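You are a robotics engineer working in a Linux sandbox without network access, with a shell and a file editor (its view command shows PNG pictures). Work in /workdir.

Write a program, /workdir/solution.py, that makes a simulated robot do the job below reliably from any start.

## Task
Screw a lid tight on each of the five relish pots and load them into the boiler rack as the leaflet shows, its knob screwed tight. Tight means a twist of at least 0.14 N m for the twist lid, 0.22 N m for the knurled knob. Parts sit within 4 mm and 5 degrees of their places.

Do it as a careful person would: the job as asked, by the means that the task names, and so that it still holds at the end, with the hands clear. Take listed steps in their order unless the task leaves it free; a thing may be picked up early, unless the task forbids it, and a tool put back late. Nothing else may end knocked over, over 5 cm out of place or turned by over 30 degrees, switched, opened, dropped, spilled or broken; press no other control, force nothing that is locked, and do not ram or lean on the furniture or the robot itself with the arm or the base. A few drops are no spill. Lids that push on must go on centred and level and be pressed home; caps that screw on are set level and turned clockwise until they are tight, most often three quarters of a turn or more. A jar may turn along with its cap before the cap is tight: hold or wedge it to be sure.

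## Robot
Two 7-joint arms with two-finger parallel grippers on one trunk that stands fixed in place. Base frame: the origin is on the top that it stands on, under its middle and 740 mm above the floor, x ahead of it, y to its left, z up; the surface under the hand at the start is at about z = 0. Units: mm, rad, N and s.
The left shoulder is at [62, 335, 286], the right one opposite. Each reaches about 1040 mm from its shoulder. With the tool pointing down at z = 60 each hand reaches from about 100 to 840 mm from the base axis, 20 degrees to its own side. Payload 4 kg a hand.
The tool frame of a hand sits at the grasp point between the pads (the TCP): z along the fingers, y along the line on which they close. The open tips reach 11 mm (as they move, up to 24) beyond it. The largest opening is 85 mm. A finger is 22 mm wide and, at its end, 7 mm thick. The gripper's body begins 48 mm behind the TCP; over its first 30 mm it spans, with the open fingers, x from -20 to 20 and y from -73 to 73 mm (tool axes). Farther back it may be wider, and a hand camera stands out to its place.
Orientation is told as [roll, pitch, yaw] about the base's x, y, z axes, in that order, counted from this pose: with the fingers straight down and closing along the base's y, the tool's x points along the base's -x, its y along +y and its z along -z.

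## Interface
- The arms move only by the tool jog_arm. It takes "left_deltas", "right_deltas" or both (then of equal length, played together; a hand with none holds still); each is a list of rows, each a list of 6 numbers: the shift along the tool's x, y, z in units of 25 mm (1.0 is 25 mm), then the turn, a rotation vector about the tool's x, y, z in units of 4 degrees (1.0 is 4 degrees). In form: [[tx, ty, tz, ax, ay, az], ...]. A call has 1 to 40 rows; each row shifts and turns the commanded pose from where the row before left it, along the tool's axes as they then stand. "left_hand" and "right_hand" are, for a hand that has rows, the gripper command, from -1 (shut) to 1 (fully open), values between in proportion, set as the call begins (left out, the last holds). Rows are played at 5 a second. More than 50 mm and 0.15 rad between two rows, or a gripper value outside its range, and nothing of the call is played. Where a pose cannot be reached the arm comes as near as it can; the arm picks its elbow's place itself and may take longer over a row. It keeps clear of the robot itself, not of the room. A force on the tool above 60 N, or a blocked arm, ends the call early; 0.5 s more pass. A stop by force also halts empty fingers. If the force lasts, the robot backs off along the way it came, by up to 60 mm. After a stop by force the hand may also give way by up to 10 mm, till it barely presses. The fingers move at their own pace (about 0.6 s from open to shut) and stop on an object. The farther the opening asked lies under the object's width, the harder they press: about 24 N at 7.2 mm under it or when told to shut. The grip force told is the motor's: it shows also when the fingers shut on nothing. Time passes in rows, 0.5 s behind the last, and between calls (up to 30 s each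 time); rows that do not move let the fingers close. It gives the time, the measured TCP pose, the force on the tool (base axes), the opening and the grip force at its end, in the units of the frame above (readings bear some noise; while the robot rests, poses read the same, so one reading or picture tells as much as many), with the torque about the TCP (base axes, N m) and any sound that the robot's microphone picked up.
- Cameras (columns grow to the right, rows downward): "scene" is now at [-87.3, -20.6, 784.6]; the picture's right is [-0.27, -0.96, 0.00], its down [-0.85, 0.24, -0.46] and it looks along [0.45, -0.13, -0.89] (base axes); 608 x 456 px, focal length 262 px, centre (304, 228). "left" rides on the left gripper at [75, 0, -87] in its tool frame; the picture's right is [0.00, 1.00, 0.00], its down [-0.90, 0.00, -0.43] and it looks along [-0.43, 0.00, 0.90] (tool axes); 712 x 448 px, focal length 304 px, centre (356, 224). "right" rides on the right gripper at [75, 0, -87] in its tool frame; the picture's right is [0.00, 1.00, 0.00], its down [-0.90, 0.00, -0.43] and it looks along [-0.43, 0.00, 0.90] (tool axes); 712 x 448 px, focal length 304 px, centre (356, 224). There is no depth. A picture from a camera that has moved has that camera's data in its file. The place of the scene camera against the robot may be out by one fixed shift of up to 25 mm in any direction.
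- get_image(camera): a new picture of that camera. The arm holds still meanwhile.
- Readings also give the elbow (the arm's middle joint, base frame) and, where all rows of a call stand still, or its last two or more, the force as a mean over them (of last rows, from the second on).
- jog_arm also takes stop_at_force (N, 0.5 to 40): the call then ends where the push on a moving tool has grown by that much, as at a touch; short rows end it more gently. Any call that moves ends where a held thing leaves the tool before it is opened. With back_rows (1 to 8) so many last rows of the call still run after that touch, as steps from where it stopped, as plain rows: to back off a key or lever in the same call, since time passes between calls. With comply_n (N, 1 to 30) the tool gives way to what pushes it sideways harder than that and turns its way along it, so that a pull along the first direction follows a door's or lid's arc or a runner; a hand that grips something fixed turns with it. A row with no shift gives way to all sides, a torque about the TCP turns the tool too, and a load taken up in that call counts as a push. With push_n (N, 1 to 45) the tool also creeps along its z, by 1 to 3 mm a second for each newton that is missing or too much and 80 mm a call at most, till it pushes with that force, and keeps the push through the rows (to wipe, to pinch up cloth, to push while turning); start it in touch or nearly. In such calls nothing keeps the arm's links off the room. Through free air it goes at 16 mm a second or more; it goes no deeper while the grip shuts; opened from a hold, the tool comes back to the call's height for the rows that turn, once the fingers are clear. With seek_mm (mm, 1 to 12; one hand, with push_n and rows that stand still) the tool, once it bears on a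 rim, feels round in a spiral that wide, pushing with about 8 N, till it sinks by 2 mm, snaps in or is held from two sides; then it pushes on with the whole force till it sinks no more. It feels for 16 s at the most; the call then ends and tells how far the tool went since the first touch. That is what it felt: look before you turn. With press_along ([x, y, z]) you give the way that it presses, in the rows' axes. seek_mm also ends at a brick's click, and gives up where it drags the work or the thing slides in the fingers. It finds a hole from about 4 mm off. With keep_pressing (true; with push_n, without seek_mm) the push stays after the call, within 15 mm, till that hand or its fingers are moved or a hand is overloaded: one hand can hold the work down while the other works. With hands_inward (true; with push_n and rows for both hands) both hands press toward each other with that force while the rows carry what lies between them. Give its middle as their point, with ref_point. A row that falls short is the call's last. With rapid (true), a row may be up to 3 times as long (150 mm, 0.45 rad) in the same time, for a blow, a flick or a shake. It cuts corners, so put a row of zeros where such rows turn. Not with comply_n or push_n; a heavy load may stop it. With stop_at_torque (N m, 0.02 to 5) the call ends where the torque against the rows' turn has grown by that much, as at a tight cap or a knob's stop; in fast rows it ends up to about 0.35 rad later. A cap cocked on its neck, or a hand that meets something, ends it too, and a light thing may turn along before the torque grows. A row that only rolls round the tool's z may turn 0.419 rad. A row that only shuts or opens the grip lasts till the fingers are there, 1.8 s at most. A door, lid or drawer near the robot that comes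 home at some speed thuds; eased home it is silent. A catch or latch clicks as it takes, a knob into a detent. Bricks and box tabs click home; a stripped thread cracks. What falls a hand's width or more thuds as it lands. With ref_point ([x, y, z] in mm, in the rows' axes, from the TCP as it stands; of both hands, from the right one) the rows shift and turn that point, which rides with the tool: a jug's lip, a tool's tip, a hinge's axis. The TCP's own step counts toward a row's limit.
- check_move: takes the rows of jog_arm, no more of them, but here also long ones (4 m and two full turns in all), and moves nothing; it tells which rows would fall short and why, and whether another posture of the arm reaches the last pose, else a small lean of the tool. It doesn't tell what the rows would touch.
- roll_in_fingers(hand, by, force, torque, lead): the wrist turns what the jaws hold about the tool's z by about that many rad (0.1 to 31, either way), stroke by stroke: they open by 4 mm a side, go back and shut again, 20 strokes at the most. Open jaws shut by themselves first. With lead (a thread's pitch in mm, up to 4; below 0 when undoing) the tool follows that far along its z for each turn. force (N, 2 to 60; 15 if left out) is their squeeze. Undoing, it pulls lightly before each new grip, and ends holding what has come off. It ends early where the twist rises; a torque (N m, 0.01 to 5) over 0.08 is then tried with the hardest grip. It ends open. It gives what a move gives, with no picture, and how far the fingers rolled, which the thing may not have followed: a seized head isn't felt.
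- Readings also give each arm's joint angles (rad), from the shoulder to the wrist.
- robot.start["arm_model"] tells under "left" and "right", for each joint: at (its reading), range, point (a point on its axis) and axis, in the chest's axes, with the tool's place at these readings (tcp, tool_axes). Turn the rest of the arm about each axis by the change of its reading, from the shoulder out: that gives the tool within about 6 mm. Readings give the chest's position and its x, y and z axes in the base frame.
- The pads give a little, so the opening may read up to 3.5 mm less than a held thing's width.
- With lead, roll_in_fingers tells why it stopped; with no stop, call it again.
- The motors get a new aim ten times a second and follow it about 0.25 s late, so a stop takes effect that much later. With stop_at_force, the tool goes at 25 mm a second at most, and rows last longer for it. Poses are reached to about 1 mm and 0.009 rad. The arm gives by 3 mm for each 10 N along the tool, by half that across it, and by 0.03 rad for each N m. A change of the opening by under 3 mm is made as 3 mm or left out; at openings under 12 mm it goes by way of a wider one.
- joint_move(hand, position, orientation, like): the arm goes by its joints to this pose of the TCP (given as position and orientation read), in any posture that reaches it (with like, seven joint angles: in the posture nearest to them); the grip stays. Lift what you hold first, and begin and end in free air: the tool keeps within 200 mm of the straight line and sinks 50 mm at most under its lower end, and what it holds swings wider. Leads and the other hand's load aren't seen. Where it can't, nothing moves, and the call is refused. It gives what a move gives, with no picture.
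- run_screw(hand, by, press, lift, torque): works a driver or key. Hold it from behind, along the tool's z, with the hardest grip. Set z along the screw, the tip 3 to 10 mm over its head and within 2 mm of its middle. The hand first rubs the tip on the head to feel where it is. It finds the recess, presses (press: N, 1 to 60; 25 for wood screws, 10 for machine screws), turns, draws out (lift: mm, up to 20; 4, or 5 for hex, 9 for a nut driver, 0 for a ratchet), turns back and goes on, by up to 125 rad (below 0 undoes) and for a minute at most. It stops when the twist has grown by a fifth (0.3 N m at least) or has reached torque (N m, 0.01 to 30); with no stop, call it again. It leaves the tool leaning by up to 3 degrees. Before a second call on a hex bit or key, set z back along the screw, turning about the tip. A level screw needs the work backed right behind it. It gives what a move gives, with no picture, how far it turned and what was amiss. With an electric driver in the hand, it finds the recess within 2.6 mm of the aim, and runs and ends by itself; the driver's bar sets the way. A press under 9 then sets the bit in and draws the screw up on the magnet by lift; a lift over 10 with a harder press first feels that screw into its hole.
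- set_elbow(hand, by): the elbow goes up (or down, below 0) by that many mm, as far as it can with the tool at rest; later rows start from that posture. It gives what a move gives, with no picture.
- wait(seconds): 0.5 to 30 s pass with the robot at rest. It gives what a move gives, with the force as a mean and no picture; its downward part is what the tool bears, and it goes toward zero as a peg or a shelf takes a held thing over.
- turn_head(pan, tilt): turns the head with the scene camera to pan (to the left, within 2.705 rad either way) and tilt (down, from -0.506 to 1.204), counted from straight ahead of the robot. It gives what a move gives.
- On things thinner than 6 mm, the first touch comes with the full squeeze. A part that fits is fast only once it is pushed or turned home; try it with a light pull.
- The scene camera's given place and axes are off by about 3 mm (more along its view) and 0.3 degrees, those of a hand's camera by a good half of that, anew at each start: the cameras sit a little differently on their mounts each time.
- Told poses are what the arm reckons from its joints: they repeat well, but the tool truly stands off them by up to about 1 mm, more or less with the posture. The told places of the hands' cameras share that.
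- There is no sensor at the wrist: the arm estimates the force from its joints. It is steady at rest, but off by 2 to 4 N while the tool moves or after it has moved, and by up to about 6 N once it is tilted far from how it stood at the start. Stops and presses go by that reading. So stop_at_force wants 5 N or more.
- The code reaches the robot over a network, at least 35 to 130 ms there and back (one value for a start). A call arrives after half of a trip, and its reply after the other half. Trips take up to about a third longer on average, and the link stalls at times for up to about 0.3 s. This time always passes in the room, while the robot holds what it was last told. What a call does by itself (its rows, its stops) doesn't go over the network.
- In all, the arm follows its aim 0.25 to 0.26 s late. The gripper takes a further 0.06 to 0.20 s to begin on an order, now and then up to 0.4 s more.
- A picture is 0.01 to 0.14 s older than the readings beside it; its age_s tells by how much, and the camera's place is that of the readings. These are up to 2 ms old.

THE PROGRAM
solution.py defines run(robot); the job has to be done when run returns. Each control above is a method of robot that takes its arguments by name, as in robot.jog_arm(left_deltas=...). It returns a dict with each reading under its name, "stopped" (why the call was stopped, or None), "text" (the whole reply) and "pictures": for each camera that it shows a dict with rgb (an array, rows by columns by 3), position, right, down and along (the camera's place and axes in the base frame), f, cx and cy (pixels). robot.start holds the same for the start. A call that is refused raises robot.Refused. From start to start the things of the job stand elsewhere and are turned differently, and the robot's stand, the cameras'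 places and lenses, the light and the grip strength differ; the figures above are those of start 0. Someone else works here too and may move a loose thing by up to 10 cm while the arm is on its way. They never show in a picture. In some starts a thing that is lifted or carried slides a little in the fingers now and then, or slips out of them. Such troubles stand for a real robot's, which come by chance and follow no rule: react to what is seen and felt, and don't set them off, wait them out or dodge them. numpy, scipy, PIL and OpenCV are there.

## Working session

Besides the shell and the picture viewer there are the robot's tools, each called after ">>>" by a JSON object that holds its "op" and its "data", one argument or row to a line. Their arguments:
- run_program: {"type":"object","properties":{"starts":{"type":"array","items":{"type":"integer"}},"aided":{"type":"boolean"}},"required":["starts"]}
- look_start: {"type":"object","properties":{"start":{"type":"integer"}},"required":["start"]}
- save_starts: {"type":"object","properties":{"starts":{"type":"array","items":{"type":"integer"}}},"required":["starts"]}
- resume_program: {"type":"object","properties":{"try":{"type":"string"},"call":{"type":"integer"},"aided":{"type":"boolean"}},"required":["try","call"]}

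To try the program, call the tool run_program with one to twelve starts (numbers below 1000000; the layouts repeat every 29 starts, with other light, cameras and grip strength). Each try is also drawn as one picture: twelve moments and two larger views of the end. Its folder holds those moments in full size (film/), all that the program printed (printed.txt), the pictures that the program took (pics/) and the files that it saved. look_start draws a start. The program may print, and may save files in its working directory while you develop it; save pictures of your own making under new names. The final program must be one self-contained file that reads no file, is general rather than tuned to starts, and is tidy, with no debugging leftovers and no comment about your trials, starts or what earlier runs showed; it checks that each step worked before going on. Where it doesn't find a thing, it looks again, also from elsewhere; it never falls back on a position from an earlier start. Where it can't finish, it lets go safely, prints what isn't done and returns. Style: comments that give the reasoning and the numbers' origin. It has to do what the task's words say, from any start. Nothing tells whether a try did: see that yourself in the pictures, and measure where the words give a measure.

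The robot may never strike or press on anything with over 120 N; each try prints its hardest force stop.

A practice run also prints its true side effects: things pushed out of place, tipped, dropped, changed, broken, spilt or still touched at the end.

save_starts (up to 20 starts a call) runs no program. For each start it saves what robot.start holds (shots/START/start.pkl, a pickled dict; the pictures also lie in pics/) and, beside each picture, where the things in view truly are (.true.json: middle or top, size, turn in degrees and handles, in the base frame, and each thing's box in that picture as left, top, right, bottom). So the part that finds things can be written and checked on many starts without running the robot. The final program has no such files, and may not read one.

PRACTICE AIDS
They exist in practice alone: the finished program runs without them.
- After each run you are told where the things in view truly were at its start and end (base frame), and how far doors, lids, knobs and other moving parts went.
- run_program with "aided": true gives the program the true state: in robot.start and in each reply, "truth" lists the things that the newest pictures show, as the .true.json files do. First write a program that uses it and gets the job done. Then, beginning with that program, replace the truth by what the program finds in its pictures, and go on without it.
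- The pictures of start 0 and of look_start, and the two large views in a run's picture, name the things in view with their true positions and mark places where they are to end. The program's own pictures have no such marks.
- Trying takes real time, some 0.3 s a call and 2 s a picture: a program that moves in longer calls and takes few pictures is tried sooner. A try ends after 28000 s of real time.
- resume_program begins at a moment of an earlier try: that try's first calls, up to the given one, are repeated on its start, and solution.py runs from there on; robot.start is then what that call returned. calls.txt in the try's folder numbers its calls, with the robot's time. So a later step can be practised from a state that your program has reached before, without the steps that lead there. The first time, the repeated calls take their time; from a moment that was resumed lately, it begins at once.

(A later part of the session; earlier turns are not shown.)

```bash
cd /workdir && cat src/1_model.py
```

```text
"""Load the boiler rack in the leaflet's order: divider, pots, lids, clamp disc, knob.

Lengths are in mm, angles in rad, and places in the base frame, with the table at z = 0.
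The parts' sizes were measured in close pictures and with the fingers' opening.
"""
import heapq
from collections import Counter, defaultdict
from copy import copy
from dataclasses import dataclass, replace
from functools import lru_cache
from itertools import chain, islice, product
from math import acos, atan2, cos, pi, radians, sin, sqrt, tan

import cv2
import numpy as np
from scipy.optimize import differential_evolution, least_squares, minimize
from scipy.spatial.transform import Rotation

UP = np.array([0.0, 0.0, 1.0])


class Trouble(Exception):
    """A step did not go as it should; the message says how."""


def heading(angle):
    return np.array([cos(angle), sin(angle), 0.0])


def wrap(angle, period=2 * pi):
    return (angle + period / 2) % period - period / 2


def apart(a, b):
    """Distance between two places as seen from above."""
    return float(np.hypot(a[0] - b[0], a[1] - b[1]))


def circle(radius, z, count):
    angles = np.arange(count) * 2 * pi / count
    return np.column_stack([radius * np.cos(angles), radius * np.sin(angles), np.full(count, z)])


# ---------------------------------------------------------------------------- the parts

@dataclass(frozen=True)
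class Kind:
    name: str
    count: int
    solids: tuple        # stacked cylinders (radius, top) that enclose it
    width: float = 0.0   # what the opening reads when it is held
    tips: float = 0.0    # height of the fingertips over its foot when it is held

    @property
    def radius(self):
        return self.solids[0][0]

    @property
    def height(self):
        return self.solids[-1][1]

    def on_its_side(self):
        """The same part when it lies on its side and is pinched by its ends."""
        solid = float(np.hypot(self.radius, self.height / 2)), 2 * self.radius
        return replace(self, solids=(solid,), width=self.height, tips=self.radius)


RACK = Kind("rack", 1, ((94, 4), (7, 103)))
# Taken by the hub, with the tips clear of the rings and the palm clear of the rack's stud.
DIVIDER = Kind("divider", 1, ((88, 29), (12.5, 52)), width=24, tips=33)
# Taken by the body, which ends 50 up, with the tips over the divider's rings.
POT = Kind("pot", 5, ((27, 68),), width=54, tips=33)
# The fingers thicken 5 mm over their tips; held so high, they pass over the neighbouring lids.
LID = Kind("lid", 5, ((26.5, 11),), width=52, tips=3.5)
DISC = Kind("disc", 1, ((69.5, 3), (13, 18)), width=26, tips=5)
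KNOB = Kind("knob", 1, ((18, 33),), width=36, tips=15)
KINDS = (RACK, DISC, DIVIDER, POT, LID, KNOB)   # in the order in which they are told apart
# A pot with its lid on is taken by the lid, with the tips just over the glass's shoulder.
CLOSED_POT = Kind("closed pot", 5, ((27, 70.3),), width=52, tips=53)
POTS = (POT, CLOSED_POT)
# An open pot that has jammed between the others has only its neck free.
POT_BY_NECK = Kind("pot", 5, ((27, 68),), width=46, tips=53)

FIFTH = 2 * pi / 5
RING_ORBIT = 56.0              # from the divider's hub to the middle of a ring
RING_TO_HOLES = radians(-18)   # the leaflet shows the rings so far from the rack's straight rows of holes
PLATE_TOP, RING_TOP, POST_TOP, STUD_TOP = 4.0, 33.0, 75.0, 103.0
LID_STARTS, LID_HOME = 66.3, 63.3   # a lid's foot where its thread begins, and half a turn later
KNOB_STARTS, KNOB_HOME = 100.7, 93.0   # the same for the knob, which takes six turns
KNOB_PITCH = 1.25                   # M8


@dataclass(eq=False)
class Thing:
    kind: Kind
    foot: np.ndarray     # the middle of its underside
    angle: float = 0.0   # towards a ring (divider) or along a straight row of holes (rack)
    blur: float = 0.0    # how far off its place may be
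    done: bool = False   # screwed tight or, for the divider, turned as the leaflet shows

    def ring(self, index):
        return self.foot + RING_ORBIT * heading(self.angle + index * FIFTH)


# These parts may come to lie another way up when they fall. Their shapes are given as cylinders
# (colour, radius, from, to) along the axis, about its middle. Of a pot only the relish shows.
SHAPES = {LID: [("gold", 25.8, -5, 5)],
          KNOB: [("black", 12, -15, 8), ("black", 17, 8, 15)],
          POT: [("red", 24.5, -30, 17), ("red", 21.3, 17, 30)],
          CLOSED_POT: [("red", 24.5, -33, 14), ("red", 21.3, 14, 23), ("gold", 25.8, 23, 33)]}
# What each is then held as, and how far along the axis; the first way is the better one.
HOLDS = {LID: [(LID, 0)], KNOB: [(KNOB, 10)],
         POT: [(POT, -6), (POT_BY_NECK, 28)], CLOSED_POT: [(POT, -9), (CLOSED_POT, 28)]}


@dataclass
class Fallen:
    kind: Kind
    middle: np.ndarray
    turn: Rotation       # from upright

    @property
    def axis(self):
        return self.turn.apply(UP)

    def hulls(self):
        return [self.middle + self.turn.apply(np.vstack([circle(radius, z, 16) for z in ends]))
                for _, radius, *ends in SHAPES[self.kind]]

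    @property
    def bottom(self):
        return np.vstack(self.hulls())[:, 2].min()


# ---------------------------------------------------------------------------- the arms

# From the robot's arm model: the shoulder, the three lengths from there to the TCP, and the
# distances from shoulder to wrist that the elbow's range leaves, less a margin.
SHOULDER = np.array([60.0, 330.0, 286.0])
UPPER_ARM, FOREARM, HAND = 421.0, 314.0, 310.0
NEAREST, FARTHEST = 255.0, 722.0
WIDE_OPEN = 85.0
PAD_HALF_WIDTH = 11.0
CAMERA = np.array([75.0, 0.0, -87.0])   # in tool axes


def tip_reach(opening):
    """How far the fingertips lie beyond the TCP: they swing on 57 mm links, from 11 to 24."""
    return 10.7 + 0.96 * (sqrt(57.15 ** 2 - (opening / 2 - 4.9) ** 2) - 43)


@dataclass(frozen=True)
class Pose:
    """A tool pose whose fingers close level, so that a held thing stays upright.

    yaw is the heading of the camera's side; with lean the fingers point that way.
    """
    at: np.ndarray
    yaw: float
    lean: float = 0.0

    @property
    def axes(self):
        x = heading(self.yaw) * cos(self.lean) + UP * sin(self.lean)
        z = heading(self.yaw) * sin(self.lean) - UP * cos(self.lean)
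        return np.column_stack([x, heading(self.yaw - pi / 2), z])

    def moved(self, shift):
        return Pose(self.at + shift, self.yaw, self.lean)

    def raised(self, by):
        return self.moved(UP * by)

    def level(self, z):
        return self.raised(z - self.at[2])

    def back(self, by):
        return self.moved(-by * self.axes[:, 2])

    def approach(self):
        """Poses along the fingers' own line, closely enough spaced to check the way in."""
        return [self.back(by) for by in (0, 15, 30, 55, 90)]


def holding(kind, foot, yaw, lean):
    """The pose in which the pads' middle line, 10 mm behind the tips, crosses the thing's axis."""
    crossing = foot + UP * (kind.tips + PAD_HALF_WIDTH * abs(sin(lean)) + 10 * cos(lean))
    return Pose(crossing, yaw, lean).back(tip_reach(kind.width) - 10)


def line(start, end, step=40.0):
    """Poses along a straight move, within a row's limits of 50 mm and 0.15 rad."""
    shift, turn, tilt = end.at - start.at, wrap(end.yaw - start.yaw), end.lean - start.lean
    count = int(max(np.linalg.norm(shift) / step, np.hypot(turn, tilt) / 0.125)) + 1
    return [Pose(start.at + shift * s, start.yaw + turn * s, start.lean + tilt * s)
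            for s in np.arange(1, count + 1) / count]


@lru_cache
def hand_spheres(opening):
    """Spheres (x, y, z, radius) in tool axes that stand for the fingers, body, camera and wrist."""
    tip, face = tip_reach(opening), opening / 2
    half = [(x, face + 3.5, tip - back, 3.5) for x in (-8, 0, 8) for back in (3.5, 12, 22, 33)]
    half += [(x, face + 9, tip - back, 5) for x in (-3, 3) for back in (10, 20, 30, 40)]
    half += [(x, face + out, tip - back, 8) for x in (-8, 8) for out, back in ((12, 44), (26, 50))]
    half += [(x, y, z, 13) for x in (-8, 8) for y in (20, 40, 60) for z in (-60, -80)]
    half += [(x, y, -92, 20) for x in (50, 78) for y in (10, 30)]
    middle = [(0, 0, -60, 13), (0, 0, -105, 40)] + [(0, 0, z, 46) for z in (-150, -200, -250, -HAND)]
    return np.array(half + [(x, -y, z, r) for x, y, z, r in half] + middle, float)


@dataclass
class Load:
    thing: Thing
    offset: np.ndarray   # its foot in tool axes
    lean: float          # the tool's lean, with which it stands upright
    angle: float         # its angle less the tool's yaw


class Arm:
    def __init__(self, link, name):
        self.link, self.name = link, name
        self.side = 1 if name == "left" else -1
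        self.shoulder = SHOULDER * [1, self.side, 1]
        self.load = None
        self.opening = self.opening_sent = WIDE_OPEN   # a new opening goes out with the next rows
        self.aim_at, self.aim_axes = self.at, self.axes

    def reading(self, name):
        return np.array(self.link.readings[f"{self.name}_{name}"], float)

    @property
    def at(self):
        return self.reading("position")

    @property
    def axes(self):
        return Rotation.from_euler("xyz", self.reading("orientation")).as_matrix() @ np.diag([-1.0, 1, -1])

    @property
    def width(self):
        return float(self.reading("grip_width"))

    @property
    def twist(self):
        """The torque on the tool about the vertical. Its offset is steady only while the arm rests."""
        return float(self.reading("ft_torque")[2])

    @property
    def turned_over(self):
        """Whether the shoulder or the wrist is in its mirrored posture, half a turn round in two joints."""
        _, raised, upper_roll, _, fore_roll, *_ = self.reading("joint angles")
        return (raised < 0 and abs(upper_roll) > 1.2) or abs(fore_roll) > 2

    @property
    def pose(self):
        """The commanded pose. The last joint's reading tells which way round the wrist is wound."""
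        x, y, z = self.aim_axes.T
        roughly = self.azimuth(self.aim_at) - 0.7 * self.side * self.reading("joint angles")[6]
        return Pose(self.aim_at, roughly + wrap(atan2(y[0], -y[1]) - roughly), atan2(x[2], -z[2]))

    def azimuth(self, place):
        """The heading from the shoulder. With that yaw the last joint is in the middle of its range."""
        return atan2(place[1] - self.shoulder[1], place[0] - self.shoulder[0])

    def yaws(self, place, yaw, period, limit=radians(130)):
        """The yaws that differ from this by whole periods and twist the wrist within a limit, least first."""
        least = wrap(yaw - self.azimuth(place), period)
        twists = sorted(least + period * np.arange(-2, 3), key=abs)
        return [self.azimuth(place) + twist for twist in twists if abs(twist) <= limit]

    def polar(self, pose):
        """A pose as seen from the shoulder: azimuth, distance, height, twist and lean."""
        azimuth = self.azimuth(pose.at)
        return np.array([azimuth, apart(pose.at, self.shoulder), pose.at[2], pose.yaw - azimuth, pose.lean])

    def cartesian(self, corner):
        azimuth, distance, z, twist, lean = corner
        return Pose(self.shoulder + distance * heading(azimuth), azimuth + twist, lean).level(z)

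    def sweep(self, corners, step):
        """Poses that run evenly between polar corners: they stay in reach and within the wrist's stops."""
        poses = [self.cartesian(corners[0])]
        for a, b in zip(corners, corners[1:]):
            pieces = int(max(abs(b[0] - a[0]) / 0.3, abs(b[3] - a[3]) / 1.2)) + 1
            for corner in np.linspace(a, b, pieces + 1)[1:]:
                poses += line(poses[-1], self.cartesian(corner), step)
        return poses

    def joints(self, pose):
        """Elbow and wrist with the elbow straight up, or None if the pose is out of reach."""
        along = pose.axes[:, 2]
        wrist = pose.at - HAND * along
        span = np.linalg.norm(wrist - self.shoulder)
        if not NEAREST < span < FARTHEST or apart(wrist, self.shoulder) < 120:
            return None
        out = (wrist - self.shoulder) / span
        up = (UP - out * out[2]) / sqrt(1 - out[2] ** 2)
        ahead = (span ** 2 + UPPER_ARM ** 2 - FOREARM ** 2) / (2 * span)
        elbow = self.shoulder + out * ahead + up * sqrt(UPPER_ARM ** 2 - ahead ** 2)
        # The wrist bends by 2.04 rad at most.
        return (elbow, wrist) if (wrist - elbow) @ along > FOREARM * cos(1.98) else None

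    def cramp(self, pose):
        """By how much the wrist is too near the shoulder for the elbow to stay up of itself."""
        return max(0.0, 350 - apart(pose.back(HAND).at, self.shoulder))

    def winds(self, pose):
        """Whether the wrist would bend more to the side than down, from where it may turn over."""
        elbow, wrist = self.joints(pose)
        side, along = heading(self.azimuth(wrist) + pi / 2), pose.axes[:, 2]
        return abs(along @ side) > max(0.1, 2 * along @ np.cross(side, wrist - elbow) / FOREARM)

    def spheres(self, pose, opening, load=None):
        """Spheres for the hand with its load, and for the arm with the elbow first; None if out of reach."""
        joints = self.joints(pose)
        if joints is None:
            return None
        hand = hand_spheres(opening).copy()
        hand[:, :3] = pose.at + hand[:, :3] @ pose.axes.T
        if load:
            foot = pose.at + pose.axes @ load.offset
            radius, top = load.thing.kind.solids[0]
            rim = [circle(r - 3, z, int(r / 3)) for r in np.arange(radius, 10, -20) for z in (3, top)]
            rim = foot + np.vstack(rim)
            hand = np.vstack([hand, np.column_stack([rim, np.full(len(rim), 3)])])
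        elbow, wrist = joints
        links = np.vstack([np.linspace(elbow, (self.shoulder + elbow) / 2, 5), np.linspace(elbow, wrist, 7)])
        return hand, np.column_stack([links, np.full(len(links), 46)])

    def pose_for(self, foot, yaw):
        """The pose that puts the load's foot there."""
        pose = Pose(foot, yaw, self.load.lean)
        return pose.moved(-pose.axes @ self.load.offset)

    def load_foot(self):
        return self.at + self.axes @ self.load.offset

    def carried(self):
        """The load as it now stands."""
        return replace(self.load.thing, foot=self.load_foot(), angle=self.pose.yaw + self.load.angle)

    def rows(self, poses):
        at, axes, rows = self.aim_at, self.aim_axes, []
        for pose in poses:
            turn = Rotation.from_matrix(axes.T @ pose.axes).as_rotvec(degrees=True)
            rows.append([*(axes.T @ (pose.at - at) / 25), *(turn / 4)])
            at, axes = pose.at, pose.axes
        return np.array(rows).tolist()

    def play(self, rows, **options):
        """Play rows and keep track of the commanded pose. Returns why it stopped, or None."""
        if self.opening != self.opening_sent:
            options[f"{self.name}_hand"] = min(2 * self.opening / WIDE_OPEN - 1, 1.0)
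        stopped = self.link.call("jog_arm", **{f"{self.name}_deltas": rows}, **options)["stopped"]
        self.opening_sent = self.opening
        for row in np.array(rows):
            self.aim_at = self.aim_at + self.aim_axes @ row[:3] * 25
            self.aim_axes = self.aim_axes @ Rotation.from_rotvec(row[3:] * 4, degrees=True).as_matrix()
        # The tool scatters by half a mm round its aim, so a reading corrects the reckoned aim
        # only in part. After a stop or a larger miss the reading is all there is to go by.
        miss = Rotation.from_matrix(self.aim_axes.T @ self.axes).as_rotvec()
        lost = stopped or np.linalg.norm(self.at - self.aim_at) > 2 or np.linalg.norm(miss) > 0.02
        trust = 1.0 if lost else 0.3
        self.aim_at = self.aim_at + trust * (self.at - self.aim_at)
        self.aim_axes = self.aim_axes @ Rotation.from_rotvec(trust * miss).as_matrix()
        return stopped

    def follow(self, poses):
        """Move through free air. Two rows of rest at the end let the next picture be still."""
        poses = poses + poses[-1:] * 2
        for first in range(0, len(poses), 40):
            stopped = self.play(self.rows(poses[first:first + 40]))
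            if stopped:
                raise Trouble(f"the {self.name} arm {stopped}")

    def go(self, *corners, step=30.0, within=4.0):
        """Move in straight lines, and correct until the tool is within so many mm of the last pose."""
        goal = corners[-1]
        for _ in range(4):
            self.follow([pose for a, b in zip((self.pose, *corners), corners) for pose in line(a, b, step)])
            if np.linalg.norm(self.at - goal.at) < within:
                return
            corners = [goal]
        if np.linalg.norm(self.at - goal.at) > 4:
            raise Trouble(f"the {self.name} hand did not get to its aim")

    def feel(self, pose, step=2.0):
        """Move until something is touched; 7 N is over the 4 N that the estimate may be off."""
        step = max(step, np.linalg.norm(pose.at - self.aim_at) / 38)
        return bool(self.play(self.rows(line(self.pose, pose, step)), stop_at_force=7))

    def spin(self, angle, per_row, **options):
        """Turn clockwise, as seen from above, about the tool's own axis."""
        count = int(np.ceil(abs(angle) / per_row))
        return self.play([[0, 0, 0, 0, 0, float(np.degrees(angle)) / count / 4]] * count, **options)

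    def press(self, force, **options):
        """Push straight down on the spot."""
        return self.play([[0] * 6] * 5, push_n=force, press_along=(-self.aim_axes[2]).tolist(), **options)

    def ease(self):
        """Take a push of 6 N off: the arm has given by 1.8 mm under it."""
        self.play([[0, 0, -1.8 / 25, 0, 0, 0]])

    def grip(self, opening):
        self.opening = opening
        self.play([[0] * 6] * 2)

    def can_follow(self, poses):
        """Ask the robot, which also knows its own body and its present posture."""
        rows = self.rows(poses[:-1][::len(poses) // 39 + 1] + poses[-1:])
        return "every row is in reach" in self.link.call("check_move", **{f"{self.name}_deltas": rows})["text"]

    def lift_elbow(self, stray):
        """Jogging lets the elbow stray sideways, towards the wall or the mast: from so far, bring it back up."""
        joints = self.joints(self.pose)
        if joints and np.linalg.norm(self.reading("elbow") - joints[0]) > stray:
            self.link.call("set_elbow", hand=self.name, by=300)
            self.aim_at, self.aim_axes = self.at, self.axes

    def unwind(self, pose):
        """Go by the joints to an upright pose, with the elbow up and the wrist untwisted."""
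        elbow, wrist = self.joints(pose)
        upper, fore = (elbow - self.shoulder) / UPPER_ARM, (wrist - elbow) / FOREARM
        raised, bent = atan2(upper @ heading(pose.yaw), upper[2]), acos(upper @ fore)
        self.link.call("joint_move", hand=self.name, position=pose.at.tolist(),
                       orientation=[0, 0, wrap(pose.yaw + pi)],
                       like=[-self.side * pose.yaw, raised, 0, bent, 0, pi - raised - bent, 0])
        self.aim_at, self.aim_axes = self.at, self.axes


class Link:
    """The robot and its newest readings."""

    def __init__(self, robot):
        self.robot, self.readings = robot, robot.start

    def call(self, control, **arguments):
        try:
            reply = getattr(self.robot, control)(**arguments)
        except self.robot.Refused as refusal:
            raise Trouble(f"{control} was refused: {refusal}") from refusal
        if "left_position" in reply:
            self.readings = reply
        return reply
```

```bash
cd /workdir && sed -n 1,330p src/2_eyes.py
```

```text
# ---------------------------------------------------------------------------- outlines

@dataclass(frozen=True, eq=False)
class Rim:
    """Points along an upright wall that has this colour on its inside.

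    Points and outward normals are complex numbers, x + iy, in the thing's own frame. Where the
    wall faces the camera its outline is its bottom edge, elsewhere its top edge.
    """
    colour: str
    points: np.ndarray
    normals: np.ndarray
    bottom: object
    top: object
    depth: float = 20.0   # how far inside the wall the colour is sure


def round_rim(colour, radius, bottom, top, count, middles=(0,), depth=20.0):
    """The rim of a cylinder; a radius below zero stands for a bore."""
    spokes = np.exp(2j * pi * np.arange(count) / count)
    points = np.concatenate([middle + abs(radius) * spokes for middle in middles])
    return Rim(colour, points, np.tile(np.sign(radius) * spokes, len(middles)), bottom, top, depth)


# For each kind its rims, and the least mean contrast that tells it from a chance likeness. Radii
# and heights are those at which the colours' edges show in close pictures. The relish is seen
# through the pot's mouth: the glass bounds it on the near side, its own level on the far side.
OUTLINES = {
    RACK: ([round_rim("grey", 94, 0, 4, 90)], 0.45),
    DISC: ([round_rim("blue", 67.5, 1.5, 2.7, 60)], 0.45),
    DIVIDER: ([round_rim("blue", radius, 19, 29, 12, RING_ORBIT * np.exp(1j * FIFTH * np.arange(5)), depth=1.0)
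               for radius in (30.5, -28.5)], 0.08),
    POT: ([round_rim("relish", 21.1, 68, 63, 36)], 0.42),
    LID: ([round_rim("gold", 25.8, -0.7, 9, 36)], 0.3),
    KNOB: ([round_rim("black", 17, 27, 28.5, 32)], 0.45),
    CLOSED_POT: ([round_rim("gold", 25.8, 58.6, 68.3, 36)], 0.3),
}
KNOB_SHANK = round_rim("black", 12, 0, 0, 32)   # shows under the head when the knob is held
# The rack's holes lie on four circles, each with a hole in each of the five straight rows.
HOLES = round_rim("dark", 2.5, PLATE_TOP, PLATE_TOP, 4, [
    radius * np.exp(2j * pi * n / count)
    for radius, count in ((30, 10), (46, 15), (62, 20), (78, 25)) for n in range(count)])

# The ways in which a place (x, y, z, angle) may be free, each scaled to shift an outline by a mm.
SLIDES, RISES, TURNS = [[1, 0, 0, 0], [0, 1, 0, 0]], [[0, 0, 1, 0]], [[0, 0, 0, 1 / RING_ORBIT]]


def joint_rims(things):
    """The rims of all these things as one outline, about the first one's foot."""
    return [replace(rim, points=complex(*(thing.foot - things[0].foot)[:2]) + rim.points * np.exp(1j * thing.angle),
                    normals=rim.normals * np.exp(1j * thing.angle),
                    bottom=rim.bottom + thing.foot[2], top=rim.top + thing.foot[2])
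            for thing in things for rim in OUTLINES[thing.kind][0]]


def hull(thing, margin=3.0):
    """Points whose hull encloses the thing; of a post or hub only as much as of the part under it."""
    radius, top = thing.kind.solids[0]
    return thing.foot + np.vstack([circle(radius + margin, z, 20) for z in (0, top + margin)])


def finger_hulls(opening):
    """The pads and the links behind them, in tool axes, as the hand camera shows them."""
    tip, face = tip_reach(opening), opening / 2
    pad = (face - 1, tip + 1), (face + 8, tip + 1), (face + 16, tip - 6), (face - 1, tip - 40), (face + 16, tip - 40)
    link = (face - 4, tip - 36), (face + 33, tip - 44), (4, -56), (face + 36, -75), (4, -75)
    return [np.array([(x, side * y, z) for x in (-half, half) for y, z in corners])
            for corners, half in ((pad, 12), (link, 20)) for side in (1, -1)]


class Leaflet:
    """The leaflet on its stand: a wedge, given by the middle of its lower edge and the way it leans."""
    HALF_WIDTH, DEPTH, HEIGHT, LEAN = 210.0, 193.0, 265.0, radians(30)

    def __init__(self, front, angle):
        self.front, self.back, self.along = front, heading(angle), heading(angle + pi / 2)

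    @classmethod
    def rims(cls):
        """Its lower edge, and the lower half of its sides, which have the table behind them."""
        across, up = np.linspace(-1, 1, 12) * (cls.HALF_WIDTH - 15), np.linspace(15, 140, 6)
        sides = [Rim("paper", up * tan(cls.LEAN) + side * cls.HALF_WIDTH, np.full(6, side), up, up)
                 for side in (1j, -1j)]
        return [Rim("paper", 1j * across, np.full(12, -1 + 0j), 0, 0), *sides]

    def hull(self):
        profile = (-3, 0), (self.DEPTH, 0), (self.HEIGHT * tan(self.LEAN), self.HEIGHT + 5)
        return np.array([self.front + side * (self.HALF_WIDTH + 5) * self.along + back * self.back + z * UP
                         for side in (1, -1) for back, z in profile])

    def distance(self, points):
        offsets = points - self.front
        behind, beside = offsets @ self.back, np.abs(offsets @ self.along) - self.HALF_WIDTH
        across = np.maximum(behind - self.DEPTH, offsets[:, 2] * sin(self.LEAN) - behind * cos(self.LEAN))
        outside = np.where((beside > 0) & (across > 0), np.hypot(beside, across), np.maximum(beside, across))
        return np.maximum(outside, offsets[:, 2] - self.HEIGHT)


class Table:
    """The table's top, which lies square to the robot."""

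    def __init__(self, low, high):
        self.low, self.high = low, high
        self.edges = [(heading(0), high[0]), (heading(pi / 2), high[1]),
                      (heading(pi), -low[0]), (heading(-pi / 2), -low[1])]

    def grid(self, step, margin):
        axes = [np.arange(low + margin, high - margin, step) for low, high in zip(self.low, self.high)]
        return np.stack(np.meshgrid(*axes, 0.0, indexing="ij"), axis=-1).reshape(-1, 3)


# ---------------------------------------------------------------------------- pictures

def ramp(values, low, high):
    return np.clip((values - low) / (high - low), 0, 1)


def lattice(counts):
    return np.array(list(product(*(range(-count, count + 1) for count in counts))), float)


class Picture:
    """A picture with its geometry, and maps of how much each pixel looks like each material."""

    def __init__(self, shot, tints):
        """tints counts the yellowish tints in all of this camera's pictures; this one is added."""
        self.position = np.array(shot["position"], float)
        self.axes = np.array([shot["right"], shot["down"], shot["along"]], float)
        self.focal, self.centre = shot["f"], np.array([shot["cx"], shot["cy"]]) - 0.5
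        # The ratios of red and blue to green do not change with the light's strength, and a
        # camera's cast only shifts their logarithms. The table has the commonest yellowish tint.
        red, green, blue = cv2.split(np.log(cv2.GaussianBlur(np.float32(shot["rgb"]), (0, 0), 0.7) + 4))
        red, blue, lit = red - green, blue - green, green > np.log(50)
        counts, reds, blues = np.histogram2d(red[lit], blue[lit], tints.shape, ((-0.27, 0.33), (-0.63, -0.23)))
        tints += counts
        row, column = np.unravel_index(cv2.GaussianBlur(tints, (0, 0), 1.5).argmax(), tints.shape)
        # Blue, grey, the table and gold lie near one line of tints, at a yellow of -0.9, 0, 1 and 2.
        # Red tells how far off that line a pixel is, and light how much brighter than the table nearby.
        self.yellow = 1 + (float(blues[column:column + 2].mean()) - blue) / 0.4
        self.red = (red - float(reds[row:row + 2].mean())) / 0.4 - 0.25 * (self.yellow - 1)
        table = np.float32(lit & (np.hypot(self.yellow - 1, self.red) < 0.2))
        usual = (green * (table + 1e-3)).sum() / (table + 1e-3).sum()
        self.light = green - (cv2.blur(green * table, (121, 121)) + 0.02 * usual) / (cv2.blur(table, (121, 121)) + 0.02)
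        self.light[green > np.log(250)] *= 3   # what is clipped is brighter than it shows
        self.hidden = np.zeros(green.shape, np.uint8)
        self.maps = {}

    def paint(self, colour):
        yellow, red, light = self.yellow, self.red, self.light
        match colour:
            case "table":
                return ramp(np.hypot(yellow - 1, 2 * red), 0.6, 0.3) * ramp(light, -1.0, -0.7)
            case "paper":
                return 1 - self.paint("table")
            case "gold":   # its highlights are paler, but brighter than the table
                return np.maximum(ramp(yellow, 1.15, 1.6), ramp(light, 0.15, 0.35) * ramp(yellow, 0.4, 0.8))
            case "relish":   # from pale pink in a highlight to deep red
                return 1.3 * np.sqrt(ramp(red, 0.1, 2.4))
            case "red":      # relish behind glass, highlights and all
                return ramp(red, 0.1, 0.5)
            case "blue":
                return ramp(yellow + red, 0.9, -1.2)
            case "grey":
                return ramp(yellow, 0.95, 0.05) * ramp(yellow, -0.7, -0.3) * ramp(red, 0.5, 0.2)
            case "black":   # its top is a dull grey, its sides mirror the table darkly
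                return ramp(0.6 * (1 - yellow) - light, 0.4, 1.4) * ramp(yellow, -0.7, -0.3) * ramp(red, 0.5, 0.2)
            case "dark":   # the divider's blue rings are left out
                return np.where(self.paint("blue") > 0.6, np.nan, -light)

    def project(self, points):
        seen = (points - self.position) @ self.axes.T
        return np.clip(self.centre + self.focal * seen[..., :2] / np.maximum(seen[..., 2:], 1), -30000, 30000)

    def covered(self, hulls):
        mask = np.zeros_like(self.hidden)
        for points in hulls:
            if ((points - self.position) @ self.axes[2]).max() > 1:
                cv2.fillConvexPoly(mask, cv2.convexHull(np.int32(self.project(points) + 0.5)), 1)
        return mask

    def silhouettes(self, fallen):
        """The colour and the mask of each of its cylinders, of which the nearer hide the farther."""
        hulls, nearer = fallen.hulls(), 0
        for index in np.argsort([np.linalg.norm(points.mean(axis=0) - self.position) for points in hulls]):
            mask = self.covered([hulls[index]])
            yield SHAPES[fallen.kind][index][0], mask & ~np.uint8(nearer)
            nearer = mask | nearer

    def without(self, hulls):
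        """The same picture, less what these hulls cover."""
        picture = copy(self)
        picture.hidden, picture.maps = self.hidden | self.covered(hulls), {}
        return picture

    def strength(self, colour):
        """The colour's map, with NaN for what is hidden."""
        if colour not in self.maps:
            self.maps[colour] = np.float32(np.where(self.hidden, np.nan, self.paint(colour)))
        return self.maps[colour]

    def sample(self, colour, points):
        """The colour's strength at rows of points; NaN where they are hidden or out of view."""
        pixels = np.float32(self.project(points))
        return np.vstack([cv2.remap(self.strength(colour), part, None, cv2.INTER_LINEAR, borderValue=np.nan)
                          for part in np.array_split(pixels, len(pixels) // 30000 + 1)])

    def contrast(self, rims, places, gap):
        """How much more colour there is just inside the rims than outside, for places (x, y, z, angle)."""
        middles, turns = places[:, :1] + 1j * places[:, 1:2], np.exp(1j * places[:, 3:])
        # An edge is smeared over a pixel or so to each side.
        gap = np.maximum(gap, 1.2 * np.linalg.norm(places[:, :3] - self.position, axis=1, keepdims=True) / self.focal)
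        parts = []
        for rim in rims:
            points, normals = middles + rim.points * turns, rim.normals * turns
            facing = ((complex(*self.position[:2]) - points) * normals.conj()).real > 0
            z = places[:, 2:3] + np.where(facing, rim.bottom, rim.top)
            inside, outside = (self.sample(rim.colour, np.dstack([xy.real, xy.imag, z]))
                               for xy in (points - np.minimum(gap, rim.depth) * normals, points + gap * normals))
            parts.append(inside - outside)
        return np.hstack(parts)

    def scores(self, rims, places, gap, in_view=1.0):
        """The mean contrast for each place; less of it counts where less than this share is in view."""
        parts = (self.contrast(rims, part, gap) for part in np.array_split(places, len(places) // 1000 + 1))
        return np.concatenate([np.nan_to_num(part).mean(axis=1) / np.maximum(np.isfinite(part).mean(axis=1), in_view)
                               for part in parts])

    def likeness(self, kind, place, in_view):
        """The outline's contrast there as a multiple of the least one; none unless this share is in view."""
        rims, least = OUTLINES[kind]
        contrast = self.contrast(rims, place[None], 1.5)
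        return np.nanmean(contrast) / least if np.isfinite(contrast).mean() >= in_view else 0.0

    def stands_free(self, thing):
        """Whether the table shows round it. That tells the knob from black parts of the robot."""
        radius, top = thing.kind.solids[0]
        around = self.sample("table", thing.foot + circle(radius + 9, top, 24)[None])
        return np.nan_to_num(around, nan=0.5).mean() > (0.62 if thing.kind is KNOB else 0.2)

    def bare(self, thing):
        """Whether mostly the table shows where the thing's body or hub would be."""
        radius, top = thing.kind.solids[-1]
        body = thing.foot + np.array([circle(0.7 * radius, z, 6) for z in np.linspace(0, top, 4)])
        return np.nan_to_num(self.sample("table", body)).mean() > 0.55


def fit(pictures, rims, places, step, moves, in_view=1.0):
    """The place where the rims show best: the best of these, refined along the moves in ever finer steps."""
    while True:
        scores = sum(picture.scores(rims, places, 0.75 * step, in_view) for picture in pictures)
        best, step = places[scores.argmax()], step / 2
        if step < 0.1:
            return best
        places = best + step * lattice([2] * len(moves)) @ moves


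def fit_near(picture, thing, reach, moves=SLIDES, in_view=1.0):
    """The place where the thing shows best, within that reach of where it is thought to be."""
    step, moves = min(4.0, reach / 2), moves + TURNS * (thing.kind is DIVIDER)
    places = [*thing.foot, thing.angle] + step * lattice([int(np.ceil(reach / step))] * len(moves)) @ moves
    return fit([picture], OUTLINES[thing.kind][0], places, step, moves, in_view)


def sightings(picture, table, kinds):
    """The things on the table that the picture shows. What one covers cannot be taken for another."""
    found, grid = [], table.grid(5, margin=15)
    grid = grid[np.linalg.norm(grid - picture.position, axis=1) < 1200]   # beyond, the knob is under 9 pixels wide
    for kind in kinds:
        rims, least = OUTLINES[kind]
        radius, top = kind.solids[-1]
        coloured = np.nan_to_num(picture.sample(rims[0].colour, grid[:, None] + circle(0.7 * radius, top, 3)))
        angles = np.radians(np.arange(0, 72, 4)) if kind is DIVIDER else [0.0]
        places = np.array([(*foot, angle) for foot in grid[coloured.max(axis=1) > 0.5] for angle in angles])
        if not len(places):
            continue
        scores = picture.scores(rims, places, 4.0)
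        for _ in range(kind.count + 5):
            if scores.max() < least / 2.5:
                break
            first = places[scores.argmax()]
            scores[np.hypot(*(places - first)[:, :2].T) < 1.7 * kind.radius] = 0
            place = fit_near(picture, Thing(kind, first[:3], first[3]), 4)
            thing = Thing(kind, place[:3], place[3], blur=np.linalg.norm(place[:3] - picture.position) / 100)
            if picture.likeness(kind, place, 0.85) > 1 and picture.stands_free(thing) and not picture.bare(thing):
                found.append(thing)
                picture = picture.without([hull(thing, margin=-3.0)])
    return found


HEAD_PANS = (-0.6, 0.6, 0.0)   # together these views cover the table


class Eyes:
    """Takes the pictures, and keeps the room's list of things in line with them."""

    def __init__(self, link, room):
        self.link, self.room = link, room
        self.sought = KINDS
        self.refuted = []   # what was seen from afar but not from close by
        self.tints = defaultdict(lambda: np.zeros((60, 40)))
        self.shifts = defaultdict(lambda: np.zeros(3))   # each camera's true place less the told one

    def take(self, camera):
        picture = Picture(self.link.call("get_image", camera=camera)["pictures"][camera], self.tints[camera])
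        return picture.without([self.room.leaflet.hull()] if self.room.leaflet else [])

    def from_head(self, pan):
        self.link.call("turn_head", pan=pan, tilt=1.15)
        picture = self.take("scene")
        picture.position += self.shifts["scene"]
        # The black fingertips would pass for the knob.
        box = np.array(list(product((-45, 45), (-95, 95), (-130, 40))))
        return picture.without([arm.at + box @ arm.axes.T for arm in self.room.arms])

    def from_hand(self, arm):
        picture = self.take(arm.name)
        picture.position += self.shifts[arm.name] @ picture.axes
        picture.hidden[-25:] = 1   # the palm
        return picture.without([arm.at + points @ arm.axes.T for points in finger_hulls(arm.width)])

    # ------------------------------------------------------------------ the first survey

    def map_room(self, from_head, from_hands):
        """Find the table, the leaflet and the things, and how far the head camera's told place is out."""
        for _ in range(2):
            self.room.table = self.find_table(from_head + from_hands)
            self.room.leaflet = self.find_leaflet(from_head + from_hands)
            far, near = ([picture.without([self.room.leaflet.hull()]) for picture in pictures]
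```

```bash
cd /workdir && sed -n 331,529p src/2_eyes.py; cat src/3_room.py
```

```text
                         for pictures in (from_head, from_hands))
            if not self.shifts["scene"].any():
                self.shifts["scene"] = self.head_shift(far, near)
                for picture in from_head:
                    picture.position += self.shifts["scene"]
        for picture in far + near:
            self.update(picture)

    @staticmethod
    def find_table(pictures):
        """The largest yellow patch; its neighbours are of other colours."""
        xs, ys = np.arange(-700, 1500, 10.0), np.arange(-1200, 1200, 10.0)
        plane = np.stack(np.meshgrid(xs, ys, 0.0, indexing="ij"), axis=-1)[:, :, 0]
        yellow = np.any([picture.sample("table", plane) > 0.7 for picture in pictures], axis=0)
        count, patches, sizes, _ = cv2.connectedComponentsWithStats(
            cv2.morphologyEx(np.uint8(yellow), cv2.MORPH_OPEN, np.ones((5, 5))))
        if count < 2:
            raise Trouble("no table in sight")
        top = patches == 1 + sizes[1:, cv2.CC_STAT_AREA].argmax()
        xs, ys = (axis[lengths > 0.25 * lengths.max()] for axis, lengths in ((xs, top.sum(1)), (ys, top.sum(0))))
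        return Table((xs[0], ys[0]), (xs[-1], ys[-1]))

    def find_leaflet(self, pictures):
        table = self.room.table
        places = np.array([(*foot, angle) for foot in table.grid(24, 60) for angle in np.arange(54) * 2 * pi / 54])
        # Its stand is on the table too, which rules out the table's own edges.
        backs = places[:, :2] + Leaflet.DEPTH * np.column_stack([np.cos(places[:, 3]), np.sin(places[:, 3])])
        places = places[((backs > table.low) & (backs < table.high)).all(axis=1)]
        place = fit(pictures, Leaflet.rims(), places, 24, SLIDES + [[0, 0, 0, 1 / Leaflet.HALF_WIDTH]])
        return Leaflet(place[:3], place[3])

    def head_shift(self, from_head, from_hands):
        """The shift that brings the things in the head's pictures onto those in the hands' pictures."""
        sure = [thing for picture in from_hands for thing in sightings(picture, self.room.table, KINDS)]
        slopes, misses = [], []
        for picture in from_head:
            for thing in sightings(picture, self.room.table, KINDS):
                ray = thing.foot + UP * thing.kind.solids[0][1] - picture.position
                for twin in sure:
                    if twin.kind is thing.kind and apart(twin.foot, thing.foot) < 50:
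                        slopes += [[1, 0, -ray[0] / ray[2]], [0, 1, -ray[1] / ray[2]]]
                        misses += list((twin.foot - thing.foot)[:2])
        slopes = np.reshape(slopes, (-1, 3))
        return least_squares(lambda shift: [*(slopes @ shift - misses), *(shift / 8)], np.zeros(3),
                             loss="soft_l1", f_scale=3).x

    def calibrate(self, arm, pictures, rack):
        """The rack stands at one place on the table, so where it seems to be tells the camera's error."""
        seeming = [fit_near(picture, rack, 8, SLIDES + RISES)[:3] for picture in pictures]
        slopes = [np.hstack([np.eye(3)[:, :2], -picture.axes.T]) for picture in pictures]
        x, y, *shift = np.linalg.lstsq(np.vstack(slopes), np.hstack(seeming), rcond=None)[0]
        rack.foot = np.array([x, y, 0.0])
        self.shifts[arm.name] += shift

    # ------------------------------------------------------------------ keeping track

    def update(self, picture):
        """Add what is newly in sight, move what has been moved, and forget what is gone."""
        room = self.room
        picture = picture.without(map(hull, room.loaded))
        seen = sightings(picture, room.table, [kind for kind in self.sought if kind is not RACK or not room.loaded])
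        room.loose = [old for old in room.loose if old.kind is RACK or not picture.bare(old)
                      or any(apart(new.foot, old.foot) < old.kind.radius for new in room.known(old.kind, seen))]
        for new in seen:
            old = min(room.known(new.kind), key=lambda old: apart(old.foot, new.foot), default=None)
            if not old or (new.kind is not RACK and apart(old.foot, new.foot) > 1.7 * new.kind.radius):
                # A refuted thing counts again only when it shows from close by, within 350 mm.
                ghosts = room.known(new.kind, self.refuted) if new.blur > 3.5 else []
                if all(apart(new.foot, ghost.foot) > 25 for ghost in ghosts):
                    room.loose.append(new)
            elif new.blur < old.blur or apart(old.foot, new.foot) > new.blur + old.blur:
                old.foot, old.angle, old.blur = new.foot, new.angle, new.blur

    @staticmethod
    def measure(picture, thing, reach=8.0, least=0.7):
        """Fit the thing's place anew, within that reach; False if it does not show there.

        A thing that is expected needs less contrast than a new one: highlights can pale it.
        """
        place = fit_near(picture, thing, reach, in_view=0.4)
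        if picture.likeness(thing.kind, place, 0.3) < least:
            return False
        thing.foot, thing.angle, thing.blur = place[:3], place[3], 1.0
        return True

    def confirm(self, picture, thing):
        """Whether the thing shows within 3 mm of its place."""
        twin = copy(thing)
        return self.measure(picture, twin) and apart(twin.foot, thing.foot) < 3

    def measure_rack(self, picture, rack):
        """Fit the rack and what is in it as one piece, which someone may have moved; False if it does not show."""
        stack = [rack, *self.room.loaded]
        rims, moves = joint_rims(stack), SLIDES + TURNS
        near = [*rack.foot, 0] + 3 * lattice([2, 2, 2]) @ moves
        far = fit_near(picture, rack, 130) * [1, 1, 1, 0] + 3 * lattice([60]) @ TURNS
        places = np.array([fit([picture], rims, first, 3, moves, in_view=0.3) for first in (near, far)])
        # What lies under other parts adds no contrast, so a true fit scores from 0.2 up.
        scores = picture.scores(rims, places, 1.5, in_view=0.3)
        if scores.max() < 0.15:
            return False
        *foot, angle = places[int(scores[1] > 1.3 * scores[0])]
        axis, turn = rack.foot, Rotation.from_rotvec(angle * UP)
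        for thing in stack:
            thing.foot, thing.angle = foot + turn.apply(thing.foot - axis), thing.angle + angle
        return True

    @staticmethod
    def measure_holes(picture, rack):
        """The rack's own angle shows only in its pattern of holes."""
        rack.angle = fit([picture], [HOLES], np.array([(*rack.foot, radians(n)) for n in range(72)]), 1, TURNS)[3]

    @staticmethod
    def measure_load(picture, arm):
        """Allow for what the load has slid in the fingers; False if it does not show between them."""
        thing, load = arm.carried(), arm.load
        rims = OUTLINES[thing.kind][0] + [KNOB_SHANK] * (thing.kind is KNOB)
        # The knob's sides do not show against the black fingers, so its size tells nothing of its distance.
        forwards = heading(arm.pose.yaw) * (thing.kind is not KNOB)
        moves = [[*forwards, 0], *RISES, [*arm.axes[:, 1], 0]] + TURNS * (thing.kind is DIVIDER)
        places = np.array([
            fit([picture], rims, [*thing.foot, thing.angle] + spacing * lattice(counts[:len(moves)]) @ moves,
                step, moves, in_view=0.3)
            for counts, spacing, step in (([1, 1, 2, 12], 1, 0.7), ([4, 4, 1, 4], 3, 3))])
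        # Along the line of sight a fit scatters by 2 mm, more than the grasp does. So it counts
        # only if it is clearly better than any fit near the place where the thing was grasped.
        stayed, slid = picture.scores(rims, places, 1.5, in_view=0.3)
        *foot, angle = places[int(slid > 1.1 * stayed)]
        if slid > 1.1 * stayed:
            load.offset = arm.axes.T @ (foot - arm.at) * [1, 0, 1]
        load.angle = angle - arm.pose.yaw
        return max(stayed, slid) > 0.25

    # ------------------------------------------------------------------ parts that have fallen

    def strange(self, picture, kind):
        """The maps of this kind's colours, less the pots and lids that are known."""
        things = self.room.loose + self.room.loaded
        closed = self.room.known(CLOSED_POT, things)
        lids = self.room.known(LID) + [Thing(LID, pot.foot + UP * (LID_HOME - PLATE_TOP)) for pot in closed]
        known = {"red": self.room.known(POT, things) + closed, "gold": lids, "black": []}
        return {colour: picture.without([hull(thing, margin=0.5) for thing in known[colour]]).strength(colour)
                for colour, *_ in SHAPES[kind]}

    def patches(self, picture, kind):
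        """The places of patches that have this kind's colours and about its size, but are no known thing."""
        table, rack = self.room.table, self.room.known(RACK)[0]
        coloured = np.any([strength > 0.7 for strength in self.strange(picture, kind).values()], axis=0)
        mask = cv2.morphologyEx(np.uint8(coloured), cv2.MORPH_OPEN, np.ones((3, 3)))
        _, _, sizes, middles = cv2.connectedComponentsWithStats(mask)
        for size, middle in zip(sizes[1:, cv2.CC_STAT_AREA], middles[1:]):
            ray = np.append((middle - picture.centre) / picture.focal, 1) @ picture.axes
            high, low = ((z - picture.position[2]) / ray[2] for z in (POST_TOP, max(10, kind.height / 2)))
            in_rack = apart(picture.position + high * ray, rack.foot) < RACK.radius
            depth = high if in_rack else low
            place, area = picture.position + depth * ray, size * (depth / picture.focal) ** 2 / np.linalg.norm(ray)
            # A lid on edge covers 600 mm2 and a closed pot up to 4000; but of what lies between the pots, little shows.
            least = 200 if in_rack and kind is not KNOB else 550
            under = picture.position[:2] - ray[:2] * picture.position[2] / ray[2]
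            if depth > 0 and least < area < 5000 and (table.low < under).all() and (under < table.high).all():
                yield place

    def fit_fallen(self, pictures, kind, place):
        """The part near this place whose silhouettes cover most of its colours and least of any other; or None."""
        maps = [self.strange(picture, kind) for picture in pictures]
        gains = [{colour: np.nan_to_num(strength - 0.5) for colour, strength in view.items()} for view in maps]

        def lying(values):
            return Fallen(kind, values[:3], Rotation.from_rotvec([*values[3:], 0]))

        def loss(values):
            part = lying(values)
            covers = sum(cv2.mean(gain[colour], mask)[0] * cv2.countNonZero(mask)
                         for picture, gain in zip(pictures, gains) for colour, mask in picture.silhouettes(part))
            return 100 * max(0, -3 - part.bottom) - covers   # nothing lies under the table's top

        def refined(first):
            simplex = np.vstack([first, first + np.diag([6, 6, 6, 0.4, 0.4])])
            return minimize(loss, first, method="Nelder-Mead", options=dict(initial_simplex=simplex, xatol=0.05, fatol=5))

        # A wide search finds the middle, but may settle on a wrong tilt: so other tilts are tried as well.
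        bounds = [(middle - 45, middle + 45) for middle in place[:2]] + [(0, place[2] + 40)] + [(-pi, pi)] * 2
        rough = differential_evolution(loss, bounds, popsize=12, tol=0.003, polish=False, seed=0).x
        tilts = [rough[3:], (0, 0), (pi, 0), *circle(pi / 2, 0, 8)[:, :2]]
        best = lying(min((refined(np.array([*rough[:3], *tilt])) for tilt in tilts), key=lambda result: result.fun).x)
        if kind is POT and abs(best.axis[2]) > cos(radians(25)):
            # From above its silhouette is much the same either way up, but only the mouth has the bright outline.
            pot = Thing(POT, best.middle + SHAPES[POT][-1][-1] * best.axis * np.sign(best.axis[2]) - 63 * UP)
            if any(self.measure(picture, copy(pot), reach=4, least=1.2) for picture in pictures) != (best.axis[2] > 0):
                best.turn *= Rotation.from_euler("x", pi)
        # Unlike a shadow or a glare, a part stands out from what is round it.
        inside, around = [], []
        for picture, view in zip(pictures, maps):
            whole = picture.covered(best.hulls())
            inside += [view[colour][mask > 0] for colour, mask in picture.silhouettes(best)]
            around += [strength[cv2.dilate(whole, np.ones((11, 11))) > whole] for strength in view.values()]
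        inside, around = np.concatenate(inside), np.concatenate(around)
        shows = np.isfinite(inside).sum() > 0.12 * len(inside) and np.nanmean(inside) - np.nanmean(around) > 0.5
        return best if shows else None
# ---------------------------------------------------------------------------- the room

# The head's mast as the hand cameras show it: a round foot, a plate over it and a pole that leans back.
MAST_FOOT = ((0, 0, 50, 42), (0, 0, 40, 92))
MAST = np.array([(x, y, 100, 15) for x in range(-96, 61, 12) for y in (-14, 14)]
                + [(*point, 24) for point in np.linspace((0, 0, 120), (-130, 0, 760), 30)])


def cylinder_gap(spheres, cylinders):
    """The least gap between spheres and cylinders (x, y, radius, top) that stand on the table."""
    if not len(cylinders):
        return np.inf
    cylinders = np.asarray(cylinders, float)
    out = np.linalg.norm(spheres[:, None, :2] - cylinders[:, :2], axis=2) - cylinders[:, 2]
    over = spheres[:, None, 2] - cylinders[:, 3]
    gap = np.where((out > 0) & (over > 0), np.hypot(out, over), np.maximum(out, over))
    return (gap - spheres[:, 3:]).min()


def sphere_gap(a, b):
    return (np.linalg.norm(a[:, None, :3] - b[:, :3], axis=2) - a[:, 3:] - b[:, 3]).min()


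class Room:
    """What is known of the surroundings, and the ways through them."""

    def __init__(self, arms):
        self.arms = arms
        self.table = self.leaflet = None
        self.loose = []    # things on the table, the rack among them
        self.loaded = []   # things in the rack
        self.parked = {}   # the spheres of each arm where it rests

    def rest(self, arm, pose, opening, load=None):
        """Note where this arm keeps still while the other one works."""
        hand, links = arm.spheres(pose, opening, load)
        self.parked[arm] = np.vstack([hand[::3] + [0, 0, 0, 10], links])

    def known(self, kind, things=None):
        return [thing for thing in (self.loose if things is None else things) if thing.kind is kind]

    def gap(self, arm, poses, opening, load=None, ignore=()):
        """The least room that the arm has in these poses, with the other arm parked."""
        bodies = [arm.spheres(pose, opening, load) for pose in poses]
        if any(body is None for body in bodies):
            return -np.inf
        hand, links = (np.vstack(part) for part in zip(*bodies))
        whole = np.vstack([hand, links])
        parts = [(*thing.foot[:2], radius, thing.foot[2] + top)
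                 for thing in self.loose + self.loaded
                 if thing not in ignore and not (load and thing is load.thing)
                 for radius, top in thing.kind.solids]
        bases = [(*other.shoulder[:2], 48, 335) for other in self.arms]
        mast = min(cylinder_gap(hand, MAST_FOOT), sphere_gap(whole, MAST))
        rough = [cylinder_gap(hand, bases), (self.leaflet.distance(whole[:, :3]) - whole[:, 3]).min()]
        rough += [sphere_gap(whole, spheres) for other, spheres in self.parked.items() if other is not arm]
        # The less well a thing's shape and place are known, the more is kept away from it.
        return min(cylinder_gap(hand, parts), mast - 5, min(rough) - 12, self.wall_gap(arm, bodies))

    def from_wall(self, points):
        """The wall stands 15 mm or more behind that edge of the table which lies behind the leaflet."""
        normal, edge = max(self.table.edges, key=lambda edge: edge[0] @ self.leaflet.back)
        return edge + 15 - points[..., :3] @ normal

    def wall_gap(self, arm, bodies):
        """The elbow is 60 mm thick to its side and may stray by 50; an arm that stands nearer leans away."""
        hand, elbows = np.vstack([hand for hand, _ in bodies]), np.array([links[0] for _, links in bodies])
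        return min((self.from_wall(hand) - hand[:, 3]).min() - 12,
                   self.from_wall(elbows).min() - min(110, self.from_wall(arm.shoulder) + 8))

    def exits(self, arm, pose, opening, load):
        """Polar corners over all the parts that the hand gets to from this pose in a straight line.

        It goes straight up, up and towards the shoulder, or up and back along the fingers. Where a
        stop has left it at the edge of its reach, any way up that ends within reach will do.
        """
        least, outward = min(self.gap(arm, [pose], opening, load), 4) - 4, heading(arm.azimuth(pose.at))
        slants = [UP, UP - 0.4 * outward]
        slants += [UP - 0.6 * np.sign(pose.lean) * heading(pose.yaw)] if abs(pose.lean) > 0.1 else []
        slants += [] if arm.joints(pose) else [UP + outward, UP - outward]
        for shift in [0 * UP] + [rise * slant for rise in (40, 80, 120, 180, 260) for slant in slants]:
            if (self.overhead(arm, pose.moved(shift), opening, load)
                    and self.gap(arm, line(pose, pose.moved(shift), 15.0), opening, load) >= least):
                yield arm.polar(pose.moved(shift))

    @staticmethod
    def overhead(arm, pose, opening, load):
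        body = arm.spheres(pose, opening, load)
        return body is not None and (body[0][:, 2] - body[0][:, 3]).min() > STUD_TOP + 10

    def way(self, arm, goal, shunned=()):
        """The polar corners of a clear way to the goal, or None. shunned are ways not to take again.

        It crosses over all the parts, since they may have been moved. An A* search picks the
        crossing, with a wide margin and without winding the wrist if there is such a one.
        """
        opening = arm.load.thing.kind.width if arm.load else arm.opening
        first, last = arm.polar(arm.pose), arm.polar(goal)

        def clears(a, b, margin):
            poses = arm.sweep([a, b], 25.0)
            return self.gap(arm, poses, opening, arm.load) > margin and (margin < 0 or not any(map(arm.winds, poses)))

        def length(a, b):
            return np.linalg.norm((a - b) * [(a[1] + b[1]) / 2, 1, 1, 150, 300])

        starts, ends = (list(self.exits(arm, pose, opening, arm.load)) for pose in (arm.pose, goal))
        between = product(np.linspace(first[0], last[0], 3), (190, 330, 480, 640), (210, 320, 420),
                          {first[3], 0, last[3]}, {first[4], last[4]})
        corners = starts + ends + [corner for corner in np.array(list(between))
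                                   if self.overhead(arm, arm.cartesian(corner), opening, arm.load)]
        taken = {(tuple(a), tuple(b)) for way in shunned for a, b in zip(way[1:-2], way[2:-1])}
        rooms = [self.gap(arm, [arm.cartesian(corner)], opening, arm.load) for corner in corners]
        for margin in (15, 0, -8):
            usable = {index for index, room in enumerate(rooms) if room > margin}
            finals = usable & set(range(len(starts), len(starts + ends)))
            queue = [(0, length(first, corners[index]), [index]) for index in usable if index < len(starts)]
            heapq.heapify(queue)
            for _ in range(400 if finals else 0):
                while queue and queue[0][2][-1] not in usable:
                    heapq.heappop(queue)
                if not queue:
                    break
                _, cost, path = heapq.heappop(queue)
                here = corners[path[-1]]
                if len(path) > 1:
                    before = corners[path[-2]]
                    if (tuple(before), tuple(here)) in taken or not clears(before, here, margin):
                        continue
                if path[-1] in finals:
                    return [first, *(corners[index] for index in path), last]
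                usable.remove(path[-1])
                for index in usable:
                    further = cost + length(here, corners[index]) + 40
                    heapq.heappush(queue, (further + 1.5 * length(corners[index], last), further, path + [index]))
        return None

    def free_places(self, thing):
        """Places on the table with room round them for the thing and a hand, and how much room."""
        places = self.table.grid(25, margin=thing.kind.radius + 30)
        others = [(*other.foot[:2], other.kind.radius) for other in self.loose if other is not thing]
        others = np.array(others + [(*arm.shoulder[:2], 48) for arm in self.arms] + [(10, 0, 65)])
        room = (np.linalg.norm(places[:, None, :2] - others[:, :2], axis=2) - others[:, 2]).min(axis=1)
        room = np.minimum(room, self.leaflet.distance(places)) - thing.kind.radius
        return [(place, space) for place, space in zip(places, room) if space > 20]
```

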